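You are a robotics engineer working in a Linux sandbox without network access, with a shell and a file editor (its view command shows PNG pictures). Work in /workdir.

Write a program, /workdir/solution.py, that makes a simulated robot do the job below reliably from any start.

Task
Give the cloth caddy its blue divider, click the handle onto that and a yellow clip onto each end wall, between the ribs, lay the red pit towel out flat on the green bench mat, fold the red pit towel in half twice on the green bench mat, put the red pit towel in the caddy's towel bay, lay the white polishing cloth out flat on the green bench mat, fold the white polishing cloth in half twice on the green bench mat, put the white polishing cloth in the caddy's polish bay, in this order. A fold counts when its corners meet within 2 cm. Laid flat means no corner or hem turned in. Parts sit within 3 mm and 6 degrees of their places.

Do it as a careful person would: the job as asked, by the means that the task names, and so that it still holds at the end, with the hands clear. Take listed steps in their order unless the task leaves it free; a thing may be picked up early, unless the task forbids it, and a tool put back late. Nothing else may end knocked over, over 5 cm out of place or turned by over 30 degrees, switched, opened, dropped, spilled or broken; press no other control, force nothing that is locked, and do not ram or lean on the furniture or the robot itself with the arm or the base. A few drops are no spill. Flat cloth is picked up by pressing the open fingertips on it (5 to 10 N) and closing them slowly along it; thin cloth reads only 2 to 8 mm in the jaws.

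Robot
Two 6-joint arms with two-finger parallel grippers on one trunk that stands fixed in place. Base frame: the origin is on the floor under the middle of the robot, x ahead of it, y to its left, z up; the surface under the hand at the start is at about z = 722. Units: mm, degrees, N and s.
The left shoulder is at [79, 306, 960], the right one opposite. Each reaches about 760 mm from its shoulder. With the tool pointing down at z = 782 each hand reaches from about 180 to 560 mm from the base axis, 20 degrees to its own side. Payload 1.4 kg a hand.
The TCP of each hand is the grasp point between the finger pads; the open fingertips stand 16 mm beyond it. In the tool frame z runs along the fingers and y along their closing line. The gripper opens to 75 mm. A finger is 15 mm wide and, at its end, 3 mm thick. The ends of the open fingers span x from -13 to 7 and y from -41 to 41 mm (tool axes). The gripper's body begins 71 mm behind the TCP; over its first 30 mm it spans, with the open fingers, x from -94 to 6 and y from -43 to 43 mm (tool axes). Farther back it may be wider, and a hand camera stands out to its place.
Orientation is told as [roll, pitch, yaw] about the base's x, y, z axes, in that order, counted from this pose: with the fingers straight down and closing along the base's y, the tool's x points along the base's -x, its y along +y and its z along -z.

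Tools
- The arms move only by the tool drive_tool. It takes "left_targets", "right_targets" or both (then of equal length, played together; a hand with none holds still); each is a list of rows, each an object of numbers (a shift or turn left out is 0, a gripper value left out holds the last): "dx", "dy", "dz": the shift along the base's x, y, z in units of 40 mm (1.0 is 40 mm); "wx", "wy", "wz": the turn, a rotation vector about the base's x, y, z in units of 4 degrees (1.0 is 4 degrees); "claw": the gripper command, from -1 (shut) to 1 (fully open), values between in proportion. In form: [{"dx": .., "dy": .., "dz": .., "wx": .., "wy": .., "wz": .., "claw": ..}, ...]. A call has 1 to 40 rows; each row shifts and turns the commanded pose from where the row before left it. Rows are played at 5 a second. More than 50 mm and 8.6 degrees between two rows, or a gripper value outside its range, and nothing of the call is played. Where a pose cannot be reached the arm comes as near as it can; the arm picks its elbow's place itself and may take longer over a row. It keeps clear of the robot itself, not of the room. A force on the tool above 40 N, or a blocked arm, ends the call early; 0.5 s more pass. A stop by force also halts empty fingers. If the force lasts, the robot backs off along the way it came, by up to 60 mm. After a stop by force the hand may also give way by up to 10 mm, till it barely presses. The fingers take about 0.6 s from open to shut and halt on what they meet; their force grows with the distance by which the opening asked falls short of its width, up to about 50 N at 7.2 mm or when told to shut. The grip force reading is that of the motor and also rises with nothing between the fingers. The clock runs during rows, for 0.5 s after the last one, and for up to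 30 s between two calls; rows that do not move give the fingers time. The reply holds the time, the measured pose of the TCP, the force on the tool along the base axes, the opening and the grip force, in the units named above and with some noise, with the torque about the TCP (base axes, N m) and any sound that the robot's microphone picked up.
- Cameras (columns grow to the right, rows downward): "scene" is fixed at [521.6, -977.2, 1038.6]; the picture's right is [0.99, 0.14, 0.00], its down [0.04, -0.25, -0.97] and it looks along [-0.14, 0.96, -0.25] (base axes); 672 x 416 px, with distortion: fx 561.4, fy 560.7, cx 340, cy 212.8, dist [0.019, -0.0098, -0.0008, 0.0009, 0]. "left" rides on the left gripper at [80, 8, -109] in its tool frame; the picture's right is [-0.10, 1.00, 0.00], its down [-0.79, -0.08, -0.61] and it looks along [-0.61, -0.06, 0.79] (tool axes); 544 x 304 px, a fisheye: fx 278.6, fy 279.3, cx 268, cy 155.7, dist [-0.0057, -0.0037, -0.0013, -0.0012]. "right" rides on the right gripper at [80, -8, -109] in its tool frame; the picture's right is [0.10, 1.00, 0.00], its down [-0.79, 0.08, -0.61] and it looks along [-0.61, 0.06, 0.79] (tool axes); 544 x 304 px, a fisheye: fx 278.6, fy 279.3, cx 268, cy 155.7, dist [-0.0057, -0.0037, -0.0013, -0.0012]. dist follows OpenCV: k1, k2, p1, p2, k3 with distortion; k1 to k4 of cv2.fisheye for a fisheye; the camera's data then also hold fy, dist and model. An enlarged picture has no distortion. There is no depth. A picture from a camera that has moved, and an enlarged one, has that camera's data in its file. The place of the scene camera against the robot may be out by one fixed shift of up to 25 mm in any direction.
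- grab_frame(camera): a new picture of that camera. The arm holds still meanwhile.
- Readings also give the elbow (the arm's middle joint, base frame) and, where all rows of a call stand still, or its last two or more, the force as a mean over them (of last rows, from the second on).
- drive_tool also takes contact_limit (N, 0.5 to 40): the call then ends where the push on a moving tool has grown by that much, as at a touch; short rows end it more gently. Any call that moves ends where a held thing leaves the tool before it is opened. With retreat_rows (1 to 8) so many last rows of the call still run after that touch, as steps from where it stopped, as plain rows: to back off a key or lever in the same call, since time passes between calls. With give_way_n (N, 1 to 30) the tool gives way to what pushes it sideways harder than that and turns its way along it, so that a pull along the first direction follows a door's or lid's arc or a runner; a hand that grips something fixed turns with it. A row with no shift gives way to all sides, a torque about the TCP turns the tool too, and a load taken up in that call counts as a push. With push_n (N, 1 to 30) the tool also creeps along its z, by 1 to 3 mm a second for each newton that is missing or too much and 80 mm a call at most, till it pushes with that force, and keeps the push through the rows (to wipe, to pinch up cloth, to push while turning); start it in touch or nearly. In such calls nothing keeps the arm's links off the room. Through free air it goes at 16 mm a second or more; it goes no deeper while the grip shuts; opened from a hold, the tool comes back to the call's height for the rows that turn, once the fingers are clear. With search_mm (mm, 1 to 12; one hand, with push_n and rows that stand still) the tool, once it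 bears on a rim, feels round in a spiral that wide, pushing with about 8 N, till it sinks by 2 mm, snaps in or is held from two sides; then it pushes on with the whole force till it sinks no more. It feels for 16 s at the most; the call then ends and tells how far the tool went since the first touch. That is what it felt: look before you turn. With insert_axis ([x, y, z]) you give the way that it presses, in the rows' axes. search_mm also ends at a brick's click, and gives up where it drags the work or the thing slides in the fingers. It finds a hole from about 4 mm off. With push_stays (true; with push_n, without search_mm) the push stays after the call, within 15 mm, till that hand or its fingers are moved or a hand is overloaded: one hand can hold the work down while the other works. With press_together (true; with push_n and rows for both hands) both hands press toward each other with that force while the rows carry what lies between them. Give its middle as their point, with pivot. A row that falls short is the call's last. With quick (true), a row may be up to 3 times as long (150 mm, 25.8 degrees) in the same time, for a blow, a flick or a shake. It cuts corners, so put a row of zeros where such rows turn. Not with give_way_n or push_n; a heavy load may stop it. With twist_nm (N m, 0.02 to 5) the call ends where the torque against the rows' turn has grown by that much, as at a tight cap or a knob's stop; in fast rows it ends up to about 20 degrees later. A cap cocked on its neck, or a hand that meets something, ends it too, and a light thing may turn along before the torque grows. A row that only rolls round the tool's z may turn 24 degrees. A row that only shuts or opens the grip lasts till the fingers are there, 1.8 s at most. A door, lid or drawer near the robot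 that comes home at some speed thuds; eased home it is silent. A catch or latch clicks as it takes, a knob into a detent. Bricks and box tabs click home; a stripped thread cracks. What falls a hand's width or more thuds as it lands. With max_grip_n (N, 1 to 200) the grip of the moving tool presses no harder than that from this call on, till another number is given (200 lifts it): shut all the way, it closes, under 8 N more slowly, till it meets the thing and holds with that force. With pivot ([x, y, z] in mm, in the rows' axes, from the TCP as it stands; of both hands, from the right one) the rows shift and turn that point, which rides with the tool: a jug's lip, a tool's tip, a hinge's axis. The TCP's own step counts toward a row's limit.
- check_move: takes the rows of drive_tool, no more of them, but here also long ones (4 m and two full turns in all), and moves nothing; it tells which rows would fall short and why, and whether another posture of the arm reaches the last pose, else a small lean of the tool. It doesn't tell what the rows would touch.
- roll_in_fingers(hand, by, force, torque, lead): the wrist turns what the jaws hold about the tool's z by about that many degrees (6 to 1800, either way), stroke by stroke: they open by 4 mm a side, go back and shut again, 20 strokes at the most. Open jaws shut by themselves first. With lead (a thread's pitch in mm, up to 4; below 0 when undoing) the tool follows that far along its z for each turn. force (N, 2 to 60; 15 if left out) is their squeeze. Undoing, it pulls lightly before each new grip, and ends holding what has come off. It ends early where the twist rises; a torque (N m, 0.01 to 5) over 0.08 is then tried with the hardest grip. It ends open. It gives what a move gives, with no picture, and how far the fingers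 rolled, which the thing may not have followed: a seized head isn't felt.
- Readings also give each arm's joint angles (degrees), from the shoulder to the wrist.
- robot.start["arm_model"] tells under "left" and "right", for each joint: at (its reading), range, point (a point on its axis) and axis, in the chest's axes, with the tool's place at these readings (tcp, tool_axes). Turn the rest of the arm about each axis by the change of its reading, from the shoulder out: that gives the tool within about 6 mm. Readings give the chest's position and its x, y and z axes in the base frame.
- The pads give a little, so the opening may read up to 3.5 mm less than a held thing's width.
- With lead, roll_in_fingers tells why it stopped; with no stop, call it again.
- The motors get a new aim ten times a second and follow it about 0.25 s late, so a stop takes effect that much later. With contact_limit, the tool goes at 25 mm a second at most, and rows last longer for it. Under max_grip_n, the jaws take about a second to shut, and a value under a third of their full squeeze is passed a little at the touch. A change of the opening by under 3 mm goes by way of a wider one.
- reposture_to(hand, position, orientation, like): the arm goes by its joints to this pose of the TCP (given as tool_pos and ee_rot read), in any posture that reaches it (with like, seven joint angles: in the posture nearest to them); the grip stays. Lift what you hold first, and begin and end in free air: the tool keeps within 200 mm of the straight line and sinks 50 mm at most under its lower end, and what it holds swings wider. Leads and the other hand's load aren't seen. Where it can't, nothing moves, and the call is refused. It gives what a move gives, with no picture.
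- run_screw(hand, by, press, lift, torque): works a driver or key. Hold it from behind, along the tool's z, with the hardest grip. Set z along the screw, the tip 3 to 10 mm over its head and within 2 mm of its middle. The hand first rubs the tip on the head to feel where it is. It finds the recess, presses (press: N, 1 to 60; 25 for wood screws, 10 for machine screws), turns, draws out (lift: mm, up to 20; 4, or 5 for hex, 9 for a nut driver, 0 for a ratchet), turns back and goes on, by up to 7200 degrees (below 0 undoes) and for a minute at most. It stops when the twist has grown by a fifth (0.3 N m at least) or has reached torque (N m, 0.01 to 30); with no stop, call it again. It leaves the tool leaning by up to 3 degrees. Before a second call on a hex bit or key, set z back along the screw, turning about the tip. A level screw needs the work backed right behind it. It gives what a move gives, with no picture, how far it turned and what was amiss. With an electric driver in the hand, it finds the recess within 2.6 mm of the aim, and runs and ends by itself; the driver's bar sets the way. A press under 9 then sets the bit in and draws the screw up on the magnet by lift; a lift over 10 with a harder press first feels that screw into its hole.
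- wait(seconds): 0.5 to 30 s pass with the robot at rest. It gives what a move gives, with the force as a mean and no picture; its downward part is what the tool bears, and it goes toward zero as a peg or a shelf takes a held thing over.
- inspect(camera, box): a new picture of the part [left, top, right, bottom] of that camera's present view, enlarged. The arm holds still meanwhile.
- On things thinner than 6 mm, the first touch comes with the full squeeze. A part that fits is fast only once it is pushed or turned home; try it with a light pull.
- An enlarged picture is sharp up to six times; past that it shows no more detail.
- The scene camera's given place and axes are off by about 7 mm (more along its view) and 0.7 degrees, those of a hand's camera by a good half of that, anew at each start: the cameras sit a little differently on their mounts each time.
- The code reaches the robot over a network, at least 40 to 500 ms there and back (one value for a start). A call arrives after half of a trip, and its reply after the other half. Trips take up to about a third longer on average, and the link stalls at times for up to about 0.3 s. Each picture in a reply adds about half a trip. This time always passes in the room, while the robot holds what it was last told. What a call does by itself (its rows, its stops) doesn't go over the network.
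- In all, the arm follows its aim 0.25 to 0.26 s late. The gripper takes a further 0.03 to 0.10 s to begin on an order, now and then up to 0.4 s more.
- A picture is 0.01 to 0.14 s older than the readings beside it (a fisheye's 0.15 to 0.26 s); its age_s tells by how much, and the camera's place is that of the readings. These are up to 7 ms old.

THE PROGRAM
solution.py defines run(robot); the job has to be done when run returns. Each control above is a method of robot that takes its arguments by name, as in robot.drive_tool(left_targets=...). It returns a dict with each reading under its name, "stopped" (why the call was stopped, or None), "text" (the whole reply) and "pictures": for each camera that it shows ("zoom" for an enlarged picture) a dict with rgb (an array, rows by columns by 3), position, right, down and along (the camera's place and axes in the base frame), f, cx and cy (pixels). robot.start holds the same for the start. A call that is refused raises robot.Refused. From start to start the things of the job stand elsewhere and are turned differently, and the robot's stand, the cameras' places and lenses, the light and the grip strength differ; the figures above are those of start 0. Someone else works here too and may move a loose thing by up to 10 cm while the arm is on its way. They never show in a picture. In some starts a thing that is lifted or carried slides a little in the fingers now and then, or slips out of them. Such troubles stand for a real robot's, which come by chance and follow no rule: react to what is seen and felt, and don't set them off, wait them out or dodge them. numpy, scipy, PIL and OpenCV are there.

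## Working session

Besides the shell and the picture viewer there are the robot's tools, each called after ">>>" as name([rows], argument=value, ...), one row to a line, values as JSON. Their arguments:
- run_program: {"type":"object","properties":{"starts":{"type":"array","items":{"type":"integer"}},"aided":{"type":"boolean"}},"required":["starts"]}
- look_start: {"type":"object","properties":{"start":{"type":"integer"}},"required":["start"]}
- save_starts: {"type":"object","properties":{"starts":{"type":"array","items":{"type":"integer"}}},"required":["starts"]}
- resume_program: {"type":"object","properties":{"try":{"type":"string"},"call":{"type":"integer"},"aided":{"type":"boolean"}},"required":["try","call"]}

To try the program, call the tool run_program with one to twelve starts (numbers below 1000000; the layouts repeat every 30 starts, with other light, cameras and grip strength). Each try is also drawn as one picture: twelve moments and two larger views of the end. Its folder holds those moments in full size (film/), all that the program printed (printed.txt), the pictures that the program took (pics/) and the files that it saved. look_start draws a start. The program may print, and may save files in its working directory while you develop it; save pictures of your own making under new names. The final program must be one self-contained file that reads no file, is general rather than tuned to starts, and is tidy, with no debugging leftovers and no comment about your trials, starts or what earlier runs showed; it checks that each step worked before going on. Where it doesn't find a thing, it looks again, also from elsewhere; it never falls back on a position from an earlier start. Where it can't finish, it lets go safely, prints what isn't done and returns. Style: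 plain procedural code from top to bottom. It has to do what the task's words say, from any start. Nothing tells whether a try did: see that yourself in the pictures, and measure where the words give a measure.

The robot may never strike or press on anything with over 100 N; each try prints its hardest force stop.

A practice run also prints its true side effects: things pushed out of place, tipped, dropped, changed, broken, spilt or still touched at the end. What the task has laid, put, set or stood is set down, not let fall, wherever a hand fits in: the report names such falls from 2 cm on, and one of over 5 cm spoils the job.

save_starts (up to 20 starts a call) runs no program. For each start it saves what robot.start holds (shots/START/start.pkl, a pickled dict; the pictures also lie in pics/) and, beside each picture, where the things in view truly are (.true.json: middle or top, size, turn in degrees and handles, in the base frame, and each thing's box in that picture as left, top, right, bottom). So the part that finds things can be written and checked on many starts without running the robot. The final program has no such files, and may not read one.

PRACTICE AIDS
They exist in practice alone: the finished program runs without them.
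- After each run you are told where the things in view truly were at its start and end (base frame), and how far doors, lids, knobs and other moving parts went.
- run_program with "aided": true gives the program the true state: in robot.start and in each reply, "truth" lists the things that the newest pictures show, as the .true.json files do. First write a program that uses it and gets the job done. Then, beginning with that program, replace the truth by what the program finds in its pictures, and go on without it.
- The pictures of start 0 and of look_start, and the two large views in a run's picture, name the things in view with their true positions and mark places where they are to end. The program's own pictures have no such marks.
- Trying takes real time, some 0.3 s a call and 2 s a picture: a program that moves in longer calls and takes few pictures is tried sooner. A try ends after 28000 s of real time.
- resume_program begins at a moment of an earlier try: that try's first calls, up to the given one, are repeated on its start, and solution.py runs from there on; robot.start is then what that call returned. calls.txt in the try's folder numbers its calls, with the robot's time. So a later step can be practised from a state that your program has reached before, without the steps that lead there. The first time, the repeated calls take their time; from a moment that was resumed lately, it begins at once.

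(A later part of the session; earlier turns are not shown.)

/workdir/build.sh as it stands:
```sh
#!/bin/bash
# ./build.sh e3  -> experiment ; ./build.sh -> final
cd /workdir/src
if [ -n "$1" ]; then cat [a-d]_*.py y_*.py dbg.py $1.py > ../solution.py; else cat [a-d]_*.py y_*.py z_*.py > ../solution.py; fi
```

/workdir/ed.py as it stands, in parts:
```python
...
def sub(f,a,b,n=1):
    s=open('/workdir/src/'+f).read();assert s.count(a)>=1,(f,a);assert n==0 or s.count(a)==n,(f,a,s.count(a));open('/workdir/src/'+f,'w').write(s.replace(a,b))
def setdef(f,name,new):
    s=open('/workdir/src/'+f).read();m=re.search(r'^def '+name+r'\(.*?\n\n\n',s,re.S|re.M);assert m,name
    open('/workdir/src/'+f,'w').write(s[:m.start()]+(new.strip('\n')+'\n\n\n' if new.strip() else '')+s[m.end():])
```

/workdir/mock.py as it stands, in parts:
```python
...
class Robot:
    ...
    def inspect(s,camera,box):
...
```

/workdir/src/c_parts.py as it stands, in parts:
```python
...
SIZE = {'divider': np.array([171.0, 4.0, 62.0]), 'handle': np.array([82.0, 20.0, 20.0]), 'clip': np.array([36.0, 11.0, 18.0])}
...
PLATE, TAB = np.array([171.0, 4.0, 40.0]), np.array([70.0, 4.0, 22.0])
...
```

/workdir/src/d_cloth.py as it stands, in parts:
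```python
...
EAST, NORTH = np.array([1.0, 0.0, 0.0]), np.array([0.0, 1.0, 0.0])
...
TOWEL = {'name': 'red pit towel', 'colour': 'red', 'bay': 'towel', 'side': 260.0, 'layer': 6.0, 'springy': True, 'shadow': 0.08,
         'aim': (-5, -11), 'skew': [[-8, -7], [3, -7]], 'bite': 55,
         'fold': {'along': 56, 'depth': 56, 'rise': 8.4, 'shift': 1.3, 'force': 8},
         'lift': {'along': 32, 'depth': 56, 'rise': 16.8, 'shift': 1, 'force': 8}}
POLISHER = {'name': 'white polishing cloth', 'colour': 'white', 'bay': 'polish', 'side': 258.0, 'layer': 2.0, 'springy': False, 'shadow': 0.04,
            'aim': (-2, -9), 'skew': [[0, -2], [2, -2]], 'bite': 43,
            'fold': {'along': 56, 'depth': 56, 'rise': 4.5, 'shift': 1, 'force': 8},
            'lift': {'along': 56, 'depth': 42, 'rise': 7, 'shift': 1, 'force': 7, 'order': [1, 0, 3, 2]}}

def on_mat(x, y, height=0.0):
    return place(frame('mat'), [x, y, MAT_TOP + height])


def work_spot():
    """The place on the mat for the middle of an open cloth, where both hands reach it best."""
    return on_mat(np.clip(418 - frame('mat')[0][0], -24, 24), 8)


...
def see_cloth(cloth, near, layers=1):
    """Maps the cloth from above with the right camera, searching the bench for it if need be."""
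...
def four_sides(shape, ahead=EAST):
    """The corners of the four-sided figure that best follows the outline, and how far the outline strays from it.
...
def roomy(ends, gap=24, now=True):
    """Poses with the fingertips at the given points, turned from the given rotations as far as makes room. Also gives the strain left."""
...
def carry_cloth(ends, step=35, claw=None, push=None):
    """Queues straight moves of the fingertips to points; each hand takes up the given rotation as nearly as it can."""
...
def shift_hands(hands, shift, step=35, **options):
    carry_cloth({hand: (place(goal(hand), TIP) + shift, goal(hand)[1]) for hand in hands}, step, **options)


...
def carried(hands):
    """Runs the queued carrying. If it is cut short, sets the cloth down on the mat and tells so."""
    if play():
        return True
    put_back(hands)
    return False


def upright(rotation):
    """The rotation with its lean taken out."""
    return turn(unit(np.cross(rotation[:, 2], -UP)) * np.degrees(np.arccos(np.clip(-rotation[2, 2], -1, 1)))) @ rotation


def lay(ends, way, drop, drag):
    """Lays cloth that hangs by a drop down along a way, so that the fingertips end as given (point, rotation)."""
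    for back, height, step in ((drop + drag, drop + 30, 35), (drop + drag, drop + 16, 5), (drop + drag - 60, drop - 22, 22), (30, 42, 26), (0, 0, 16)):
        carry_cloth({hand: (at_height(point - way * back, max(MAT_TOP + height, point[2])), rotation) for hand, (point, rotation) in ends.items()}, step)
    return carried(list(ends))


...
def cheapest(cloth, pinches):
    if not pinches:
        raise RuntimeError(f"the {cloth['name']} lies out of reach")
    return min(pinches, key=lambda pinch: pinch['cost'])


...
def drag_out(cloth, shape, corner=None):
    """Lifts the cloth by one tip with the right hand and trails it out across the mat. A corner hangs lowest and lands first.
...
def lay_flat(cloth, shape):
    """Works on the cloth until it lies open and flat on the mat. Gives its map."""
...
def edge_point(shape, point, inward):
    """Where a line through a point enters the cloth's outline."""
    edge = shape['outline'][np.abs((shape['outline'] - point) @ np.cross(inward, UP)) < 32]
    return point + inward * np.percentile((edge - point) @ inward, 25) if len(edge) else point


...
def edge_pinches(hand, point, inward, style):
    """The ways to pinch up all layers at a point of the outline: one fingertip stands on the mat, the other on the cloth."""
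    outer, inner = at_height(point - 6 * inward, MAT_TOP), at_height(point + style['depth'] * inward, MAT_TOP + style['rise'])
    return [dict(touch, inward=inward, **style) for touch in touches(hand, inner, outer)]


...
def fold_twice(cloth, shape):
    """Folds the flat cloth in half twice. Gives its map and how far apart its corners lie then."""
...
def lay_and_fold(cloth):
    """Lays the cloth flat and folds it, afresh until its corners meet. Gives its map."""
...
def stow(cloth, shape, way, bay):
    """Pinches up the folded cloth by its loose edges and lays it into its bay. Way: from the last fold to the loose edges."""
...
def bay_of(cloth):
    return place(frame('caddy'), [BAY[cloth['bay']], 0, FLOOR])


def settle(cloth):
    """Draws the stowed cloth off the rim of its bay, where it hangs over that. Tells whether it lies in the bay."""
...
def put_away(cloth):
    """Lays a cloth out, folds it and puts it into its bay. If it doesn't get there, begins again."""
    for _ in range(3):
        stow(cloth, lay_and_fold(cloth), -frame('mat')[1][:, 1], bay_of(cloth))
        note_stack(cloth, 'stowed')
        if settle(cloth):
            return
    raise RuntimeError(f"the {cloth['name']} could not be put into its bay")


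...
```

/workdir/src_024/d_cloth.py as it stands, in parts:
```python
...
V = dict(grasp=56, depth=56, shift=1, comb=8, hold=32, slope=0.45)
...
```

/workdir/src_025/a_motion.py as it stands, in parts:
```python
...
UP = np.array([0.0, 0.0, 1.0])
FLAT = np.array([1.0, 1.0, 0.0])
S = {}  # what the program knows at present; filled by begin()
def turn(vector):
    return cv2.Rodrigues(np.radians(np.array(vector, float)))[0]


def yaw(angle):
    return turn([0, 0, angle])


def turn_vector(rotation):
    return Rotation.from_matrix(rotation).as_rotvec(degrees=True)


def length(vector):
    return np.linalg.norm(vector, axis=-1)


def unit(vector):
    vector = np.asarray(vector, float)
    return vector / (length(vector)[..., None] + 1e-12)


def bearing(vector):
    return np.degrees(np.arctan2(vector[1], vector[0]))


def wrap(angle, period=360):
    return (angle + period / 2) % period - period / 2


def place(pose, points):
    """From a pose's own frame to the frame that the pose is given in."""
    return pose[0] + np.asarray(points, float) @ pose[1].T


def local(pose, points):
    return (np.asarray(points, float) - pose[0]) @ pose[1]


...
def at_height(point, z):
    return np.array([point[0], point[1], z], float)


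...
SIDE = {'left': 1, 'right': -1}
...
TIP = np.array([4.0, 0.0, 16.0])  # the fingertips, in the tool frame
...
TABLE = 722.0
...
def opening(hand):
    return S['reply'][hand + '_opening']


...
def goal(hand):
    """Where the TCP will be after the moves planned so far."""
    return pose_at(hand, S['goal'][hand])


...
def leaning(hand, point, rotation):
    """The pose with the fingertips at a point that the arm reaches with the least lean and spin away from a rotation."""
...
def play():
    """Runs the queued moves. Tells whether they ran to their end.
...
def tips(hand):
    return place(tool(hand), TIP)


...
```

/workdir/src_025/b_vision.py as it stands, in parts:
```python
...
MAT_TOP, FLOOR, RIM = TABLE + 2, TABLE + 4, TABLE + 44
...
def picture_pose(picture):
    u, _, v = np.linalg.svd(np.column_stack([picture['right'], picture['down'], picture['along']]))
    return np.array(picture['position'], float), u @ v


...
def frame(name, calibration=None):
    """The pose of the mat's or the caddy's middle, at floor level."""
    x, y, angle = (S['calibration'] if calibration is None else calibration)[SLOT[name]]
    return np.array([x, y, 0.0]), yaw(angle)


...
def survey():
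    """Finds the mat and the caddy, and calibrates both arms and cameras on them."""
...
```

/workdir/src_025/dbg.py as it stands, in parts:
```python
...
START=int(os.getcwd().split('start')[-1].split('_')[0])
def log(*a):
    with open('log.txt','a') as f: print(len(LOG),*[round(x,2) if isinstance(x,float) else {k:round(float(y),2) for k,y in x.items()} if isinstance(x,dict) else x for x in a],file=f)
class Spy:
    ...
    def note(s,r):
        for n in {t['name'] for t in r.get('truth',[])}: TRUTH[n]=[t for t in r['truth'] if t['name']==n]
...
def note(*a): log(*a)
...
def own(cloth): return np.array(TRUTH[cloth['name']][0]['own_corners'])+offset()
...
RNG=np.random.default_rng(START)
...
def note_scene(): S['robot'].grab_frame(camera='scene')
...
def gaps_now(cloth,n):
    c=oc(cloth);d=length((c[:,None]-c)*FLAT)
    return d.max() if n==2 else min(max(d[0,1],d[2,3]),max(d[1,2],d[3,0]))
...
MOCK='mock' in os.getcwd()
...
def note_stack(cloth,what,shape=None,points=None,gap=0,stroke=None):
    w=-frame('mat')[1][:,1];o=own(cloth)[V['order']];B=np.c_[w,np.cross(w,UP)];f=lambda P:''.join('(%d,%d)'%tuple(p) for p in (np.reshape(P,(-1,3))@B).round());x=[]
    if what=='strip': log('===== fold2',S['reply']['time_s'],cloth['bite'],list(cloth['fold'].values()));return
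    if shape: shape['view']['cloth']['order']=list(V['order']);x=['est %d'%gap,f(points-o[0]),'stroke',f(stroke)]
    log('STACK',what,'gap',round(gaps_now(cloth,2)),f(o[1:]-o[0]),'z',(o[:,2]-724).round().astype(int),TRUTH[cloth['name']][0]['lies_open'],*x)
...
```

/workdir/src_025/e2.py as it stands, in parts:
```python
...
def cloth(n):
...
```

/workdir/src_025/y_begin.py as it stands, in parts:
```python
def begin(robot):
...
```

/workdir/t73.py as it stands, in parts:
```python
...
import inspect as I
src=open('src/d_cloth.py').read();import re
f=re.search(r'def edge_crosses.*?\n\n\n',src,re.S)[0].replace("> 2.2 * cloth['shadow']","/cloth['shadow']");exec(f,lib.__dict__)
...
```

View /workdir/start0/pics/000_scene.png

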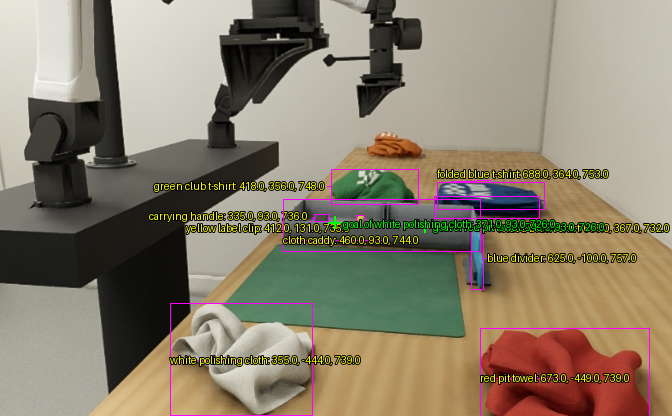

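```bash
cd /workdir && rm -rf src_026 && cp -r src src_026 && cat > p27.py <<'E'
from ed import *
setdef('d_cloth.py','stow','''def carry_cost(pinch, end):
    """How awkward it is to take a pinch and to bring its fingertips to an end (point, rotation)."""
    hand = pinch['hand']
    if length(turn_vector(leaning(hand, *end)[1] @ end[1].T)) > 58:
        return 1000 + pinch['cost']
    poses, cost = roomy({hand: end}, 50, False)
    return cost + length(turn_vector(end[1].T @ poses[hand][1]) * [1, 1, 2]) / 3 + 3 * pinch['cost']


def lift_pinches(cloth, shape, point, inward):
    """A few different ways for either hand to pinch up all layers of the folded cloth."""
    found = [pinch for hand in SIDE for pinch in edge_pinches(hand, edge_point(shape, point, inward), inward, cloth['lift'])]
    found.sort(key=lambda pinch: pinch['cost'])
    return [pinch for hand in SIDE for side in (1, -1) for pinch in [pinch for pinch in found if (pinch['hand'], pinch['side']) == (hand, side)][:4:3]]


def lift_in(cloth, shape, bay):
    """Pinches up thick folded cloth by its loose edges, lifts it and lays it into its bay."""
    corners = four_sides(shape, -frame('mat')[1][:, 1])[0]
    inward, options = unit(corners[1] + corners[2] - corners[0] - corners[3]), []
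    for pinch in lift_pinches(cloth, shape, corners[3] + cloth['lift']['along'] * unit(corners[0] - corners[3]), inward):
        for quarter in (0, 90, -90, 180):
            swing = yaw(quarter + wrap(bearing(frame('caddy')[1][:, 0]) - bearing(inward), 90))
            end = bay + swing @ ((pinch['inner'] - corners.mean(0)) * FLAT) + 29 * UP, swing @ turn(12 * np.cross(inward, UP)) @ upright(pinch['pose'][1])
            options.append(dict(pinch, cost=carry_cost(pinch, end) + abs(quarter) / 30, end=end, onward=-swing @ inward))
    pinch = cheapest(cloth, options)
    if not pinch_up([pinch]):
        return
    hand, onward, (point, rotation) = pinch['hand'], pinch['onward'], pinch['end']
    drop = ((corners - tips(hand)) @ inward).max()
    point, top = point + np.clip((pinch['inner'] - tips(hand)) @ inward, -5, 12) * onward, TABLE + drop + 110
    note('stow', pinch['cost'], hand, onward, drop)
    shift_hands([hand], 0.8 * drop * UP + 0.3 * drop * inward, 20)
    shift_hands([hand], (top - place(goal(hand), TIP)[2]) * UP)
    carry_cloth({hand: (at_height(point - onward * (drop - 25), top), rotation)}, 28)
    if not carried([hand]):
        return
    for back, height, step in ((drop - 25, drop + 40, 20), (drop + 6, drop + 12, 14), (drop - 30, drop - 16, 14), (-6, 0, 14)):
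        carry_cloth({hand: (at_height(point - onward * back, max(FLOOR + height, point[2])), rotation)}, step)
    play()
    smooth_out(pinch, onward, FLOOR + 18, 0, 0.25)


def slide_in(cloth, shape, bay):
    """Pinches up limp folded cloth by its last fold and draws it over the rim into its bay, so that its layers never hang apart."""
    corners, onward = four_sides(shape, -frame('mat')[1][:, 1])[0], frame('caddy')[1][:, 1]
    inward, options = unit(corners[0] + corners[3] - corners[1] - corners[2]), []
    for pinch in lift_pinches(cloth, shape, corners[2] + cloth['lift']['along'] * unit(corners[1] - corners[2]), inward):
        rotation = yaw(bearing(onward) - bearing(-inward)) @ upright(pinch['pose'][1])
        options.append(dict(pinch, cost=carry_cost(pinch, (bay + 40 * onward + 14 * UP, rotation)), rotation=rotation))
    pinch = cheapest(cloth, options)
    if not pinch_up([pinch]):
        return
    hand = pinch['hand']
    tail = np.clip(((corners - tips(hand)) @ inward).max(), 85, 112)
    line = bay + (tips(hand) - corners.mean(0)) @ np.cross(inward, UP) * np.cross(UP, onward)
    note('stow', pinch['cost'], hand, tail)
    for ahead, height in ((-190, MAT_TOP + 26), (-120, RIM + 16), (-62, RIM + 16), (tail - 95, FLOOR + cloth['lift']['high']), (tail - 58, FLOOR + 14)):
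        carry_cloth({hand: (at_height(line + ahead * onward, height), pinch['rotation'])}, 12)
    if carried([hand]):
        smooth_out(pinch, onward, FLOOR + 10, 0, 0)
''')
sub('d_cloth.py',"'lift': {'along': 56, 'depth': 42, 'rise': 7, 'shift': 1, 'force': 7, 'order': [1, 0, 3, 2]}","'lift': {'along': 60, 'depth': 54, 'rise': 5, 'shift': 1.3, 'force': 5, 'high': 30}")
sub('d_cloth.py',"stow(cloth, lay_and_fold(cloth), -frame('mat')[1][:, 1], bay_of(cloth))","stow = lift_in if cloth['springy'] else slide_in\n        stow(cloth, lay_and_fold(cloth), bay_of(cloth))")
sub('d_cloth.py',"        smooth_out(pinch, onward, FLOOR + 10, 0, 0)","        smooth_out(dict(pinch, gap=30), onward, FLOOR + 10, 0, 0)")
E
python3 p27.py && cat > src/e17.py <<'E'
LIMIT=1680
RED=(175,179,183,164,205,198)
class Late(Exception): pass
def late(t):
    if time.time()-T0>t or S['reply']['time_s']>t*.6: raise Late()
def draw(n,shape):
    late(1330);log('--- op',n,S['reply']['time_s'])
_pinch_up,_smooth_out=pinch_up,smooth_out
def peek():
    if MOCK: return
    p=S['robot'].start['pictures']['scene'];q=local(picture_pose(p),V['spot']);x,y=p['cx']+p['f']*q[0]/q[2],p['cy']+p['f']*q[1]/q[2]
    S['robot'].inspect(camera='scene',box=[int(x-90),int(y-75),int(x+90),int(y+35)])
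def pinch_up(ps,exact=False):
    if not V.get('probe'): return _pinch_up(ps,exact)
    p=ps[0];h=p['hand'];V['spot']=p['outer']+[30,0,0]
    if not _pinch_up(ps,exact): return False
    at=tips(h);shift_hands([h],50*UP+22*p['inward'],20);play();peek();o=own(S['cloth'])[V['order']];miss=(o[:,2]-724).min()<12 and not MOCK
    log('PROBE','miss' if miss else 'held',(o[:,2]-724).round(),length(o-tips(h)).round(),opening(h))
    shift_hands([h],-50*UP-22*p['inward'],20);play()
    if miss:
        carry_cloth({h:(at_height(p['inner']-14*p['inward'],MAT_TOP+28),goal(h)[1])},10);play();_smooth_out(p,-p['inward'],MAT_TOP+18,0,.25)
    return not miss
def smooth_out(p,way,level,force,share):
    if V.get('back'):
        h=p['hand'];note_stack(S['cloth'],'bay');note_scene();R=p['rotation'];d=100
        shift_hands([h],90*UP-50*way,20);shift_hands([h],90*UP,25);end=on_mat(np.clip(410-frame('mat')[0][0],-60,25),0,14)
        carry_cloth({h:(at_height(end-100*way,MAT_TOP+185),R)});lay({h:(end,R)},way,d,60)
    _smooth_out(p,way,level,force,share)
def trial(cloth):
    S['cloth']=cloth;shape=see_cloth(cloth,on_mat(70,-250));ch=lambda *a:a[RNG.integers(len(a))];red=cloth['springy']
    for round_ in range(6):
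        shape=lay_flat(cloth,shape);log('FLAT');late(1380)
        if red: s,r=ch((1.8,8.4),(1.3,18),(1.8,18));cloth['fold'].update(shift=s,rise=r)
        shape,gap=fold_twice(cloth,shape);log('GAP',float(gap))
        for n in range(5 if red else 6):
            if not MOCK and not(shape['open']<.33 and gaps_now(cloth,2)<45): break
            late(1570);real=time.time()-T0>1400 or time.time()-T0>1100 and n==(4 if red else 5) or MOCK and n==2
            if red: cloth['lift']=dict(along=ch(28,40),depth=ch(46,56),rise=ch(25,35),shift=ch(1,1.5),force=ch(4,8))
            else: cloth['lift']=dict(along=60,depth=56,rise=ch(4,10),shift=1.3,force=ch(4,7),high=ch(16,44))
            log('===== stow',S['reply']['time_s'],list(cloth['lift'].values()),n,int(real));note_stack(cloth,'before');cloth['bay']='towel'
            b=on_mat(np.clip(410-frame('mat')[0][0],-60,25),-50,0)
            V.update(probe=red and not real,back=not red and not real)
            if red: lift_in(cloth,shape,bay_of(cloth) if real else b)
            else: slide_in(cloth,shape,bay_of(cloth)-10*EAST)
            V.update(probe=0,back=0)
            if real: note_stack(cloth,'stowed');log('SETTLE',settle(cloth));note_stack(cloth,'settled');return
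            shape=see_cloth(cloth,b,4);note_stack(cloth,'stowed')
        late(1150);log('===== unfold',S['reply']['time_s'])
        if shape['open']<.7: drag_out(cloth,shape,on_mat(-120,-160));shape=see_cloth(cloth,work_spot())
def main(robot):
    begin(robot);survey();V.update(draw=draw)
    try:
        S['squeeze']=22;S['holder']=((on_mat(190,75,30),np.eye(3)),np.array([30.,180,64]))
        S['fitted']=[((np.array([0,0,746.]),yaw(90)),PLATE),((np.array([0,0,777.]),yaw(90)),TAB),((np.array([0,0,788.]),yaw(90)),SIZE['handle'])]
        trial(TOWEL if START in RED else POLISHER)
    except Late: log('LATE')
E
./build.sh e17 && cat mk.sh && ls shots | tr '\n' ' ' && ./mk.sh 175 151 2>&1 | tail -5; for s in 175 151; do grep -E "===== stow|stow |EXC|END|Error|TEXT" /tmp/mock_start$s/log.txt | cut -c1-160 | tail -12; done
```

```text
#!/bin/bash
# mock runs on two cores
a=();b=();i=0;for s in "$@"; do if ((i%2)); then b+=($s); else a+=($s); fi; i=$((i+1)); done
timeout 560 python3 mock.py "${a[@]}" > /tmp/m1.txt 2>&1 &
timeout 560 python3 mock.py "${b[@]}" > /tmp/m2.txt 2>&1; wait; cat /tmp/m1.txt /tmp/m2.txt | cut -c1-520
0 1 10 11 12 13 14 15 16 17 18 19 2 20 21 22 23 24 25 26 27 28 29 3 4 5 6 7 8 9 175 calls 141 sim s 337 lowest 691 cpu 14.2 [] {}
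151 calls 117 sim s 311 lowest 701 cpu 13.4 [('trial>slide_in>pinch_up>pinch_up', (86, 'left', [-67.0, 91.0, 24.0, 35.0, 51.0, -61.0]))] {('arms', 'trial>lay_flat>tidy>see_cloth>look>look'): (5, 49, 2)}
109 ===== stow 243.4 [40, 46, 35, 1.5, 4] 0 0
114 stow 0.0 right [-0.0 -1.0  0.0] 106.99
121 ===== stow 272.6 [28, 46, 35, 1, 8] 1 0
126 stow 0.0 right [-0.0 -1.0  0.0] 202.94
133 ===== stow 305.0 [28, 46, 35, 1, 4] 2 1
136 stow 199.8 right [-1.0  0.0  0.0] 199.0
141 END sim 336.8 real 14.12 cpu 13.93
85 ===== stow 203.4 [60, 56, 10, 1.3, 4, 44] 0 0
88 stow 5.2 left 100.75
96 ===== stow 241.2 [60, 56, 4, 1.3, 7, 44] 1 0
99 stow 0.0 left 112.0
109 ===== stow 282.8 [60, 56, 4, 1.3, 7, 44] 2 1
112 stow 0.0 left 112.0
117 END sim 311.0 real 13.33 cpu 13.63
```

```bash
cd /workdir && cat >> src/e17.py <<'E'
_lift_pinches=lift_pinches
def lift_pinches(*a): return [p for p in _lift_pinches(*a) if START in RED+(157,) or p['hand']=='right']
E
./build.sh e17 && ./mk.sh 153 162 2>&1 | tail -5; for s in 153 162; do grep -E "===== stow|stow |EXC|END|Error|TEXT" /tmp/mock_start$s/log.txt | cut -c1-160 | tail -7; done
```

```text
153 calls 120 sim s 307 lowest 689 cpu 14.9 [] {('beam', 'trial>lay_flat>tidy>pull_out>draw_along'): (-2, 50, 4)}
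162 calls 119 sim s 308 lowest 685 cpu 13.8 [('trial>lay_flat>tidy>see_cloth>look>look', (51, 'left', [-48.0, 69.0, 29.0, 75.0, 92.0, -5.0]))] {}
88 ===== stow 207.6 [60, 56, 10, 1.3, 7, 44] 0 0
91 stow 8.0 right 101.64
99 ===== stow 240.0 [60, 56, 10, 1.3, 7, 16] 1 0
102 stow 8.0 right 112.0
112 ===== stow 278.4 [60, 56, 4, 1.3, 7, 44] 2 1
115 stow 8.0 right 112.0
120 END sim 307.0 real 14.82 cpu 14.64
88 ===== stow 207.6 [60, 56, 10, 1.3, 4, 44] 0 0
91 stow 9.0 right 103.24
99 ===== stow 240.0 [60, 56, 4, 1.3, 4, 44] 1 0
102 stow 9.0 right 112.0
111 ===== stow 276.6 [60, 56, 10, 1.3, 7, 44] 2 1
114 stow 9.0 right 112.0
119 END sim 307.4 real 13.67 cpu 14.04
```

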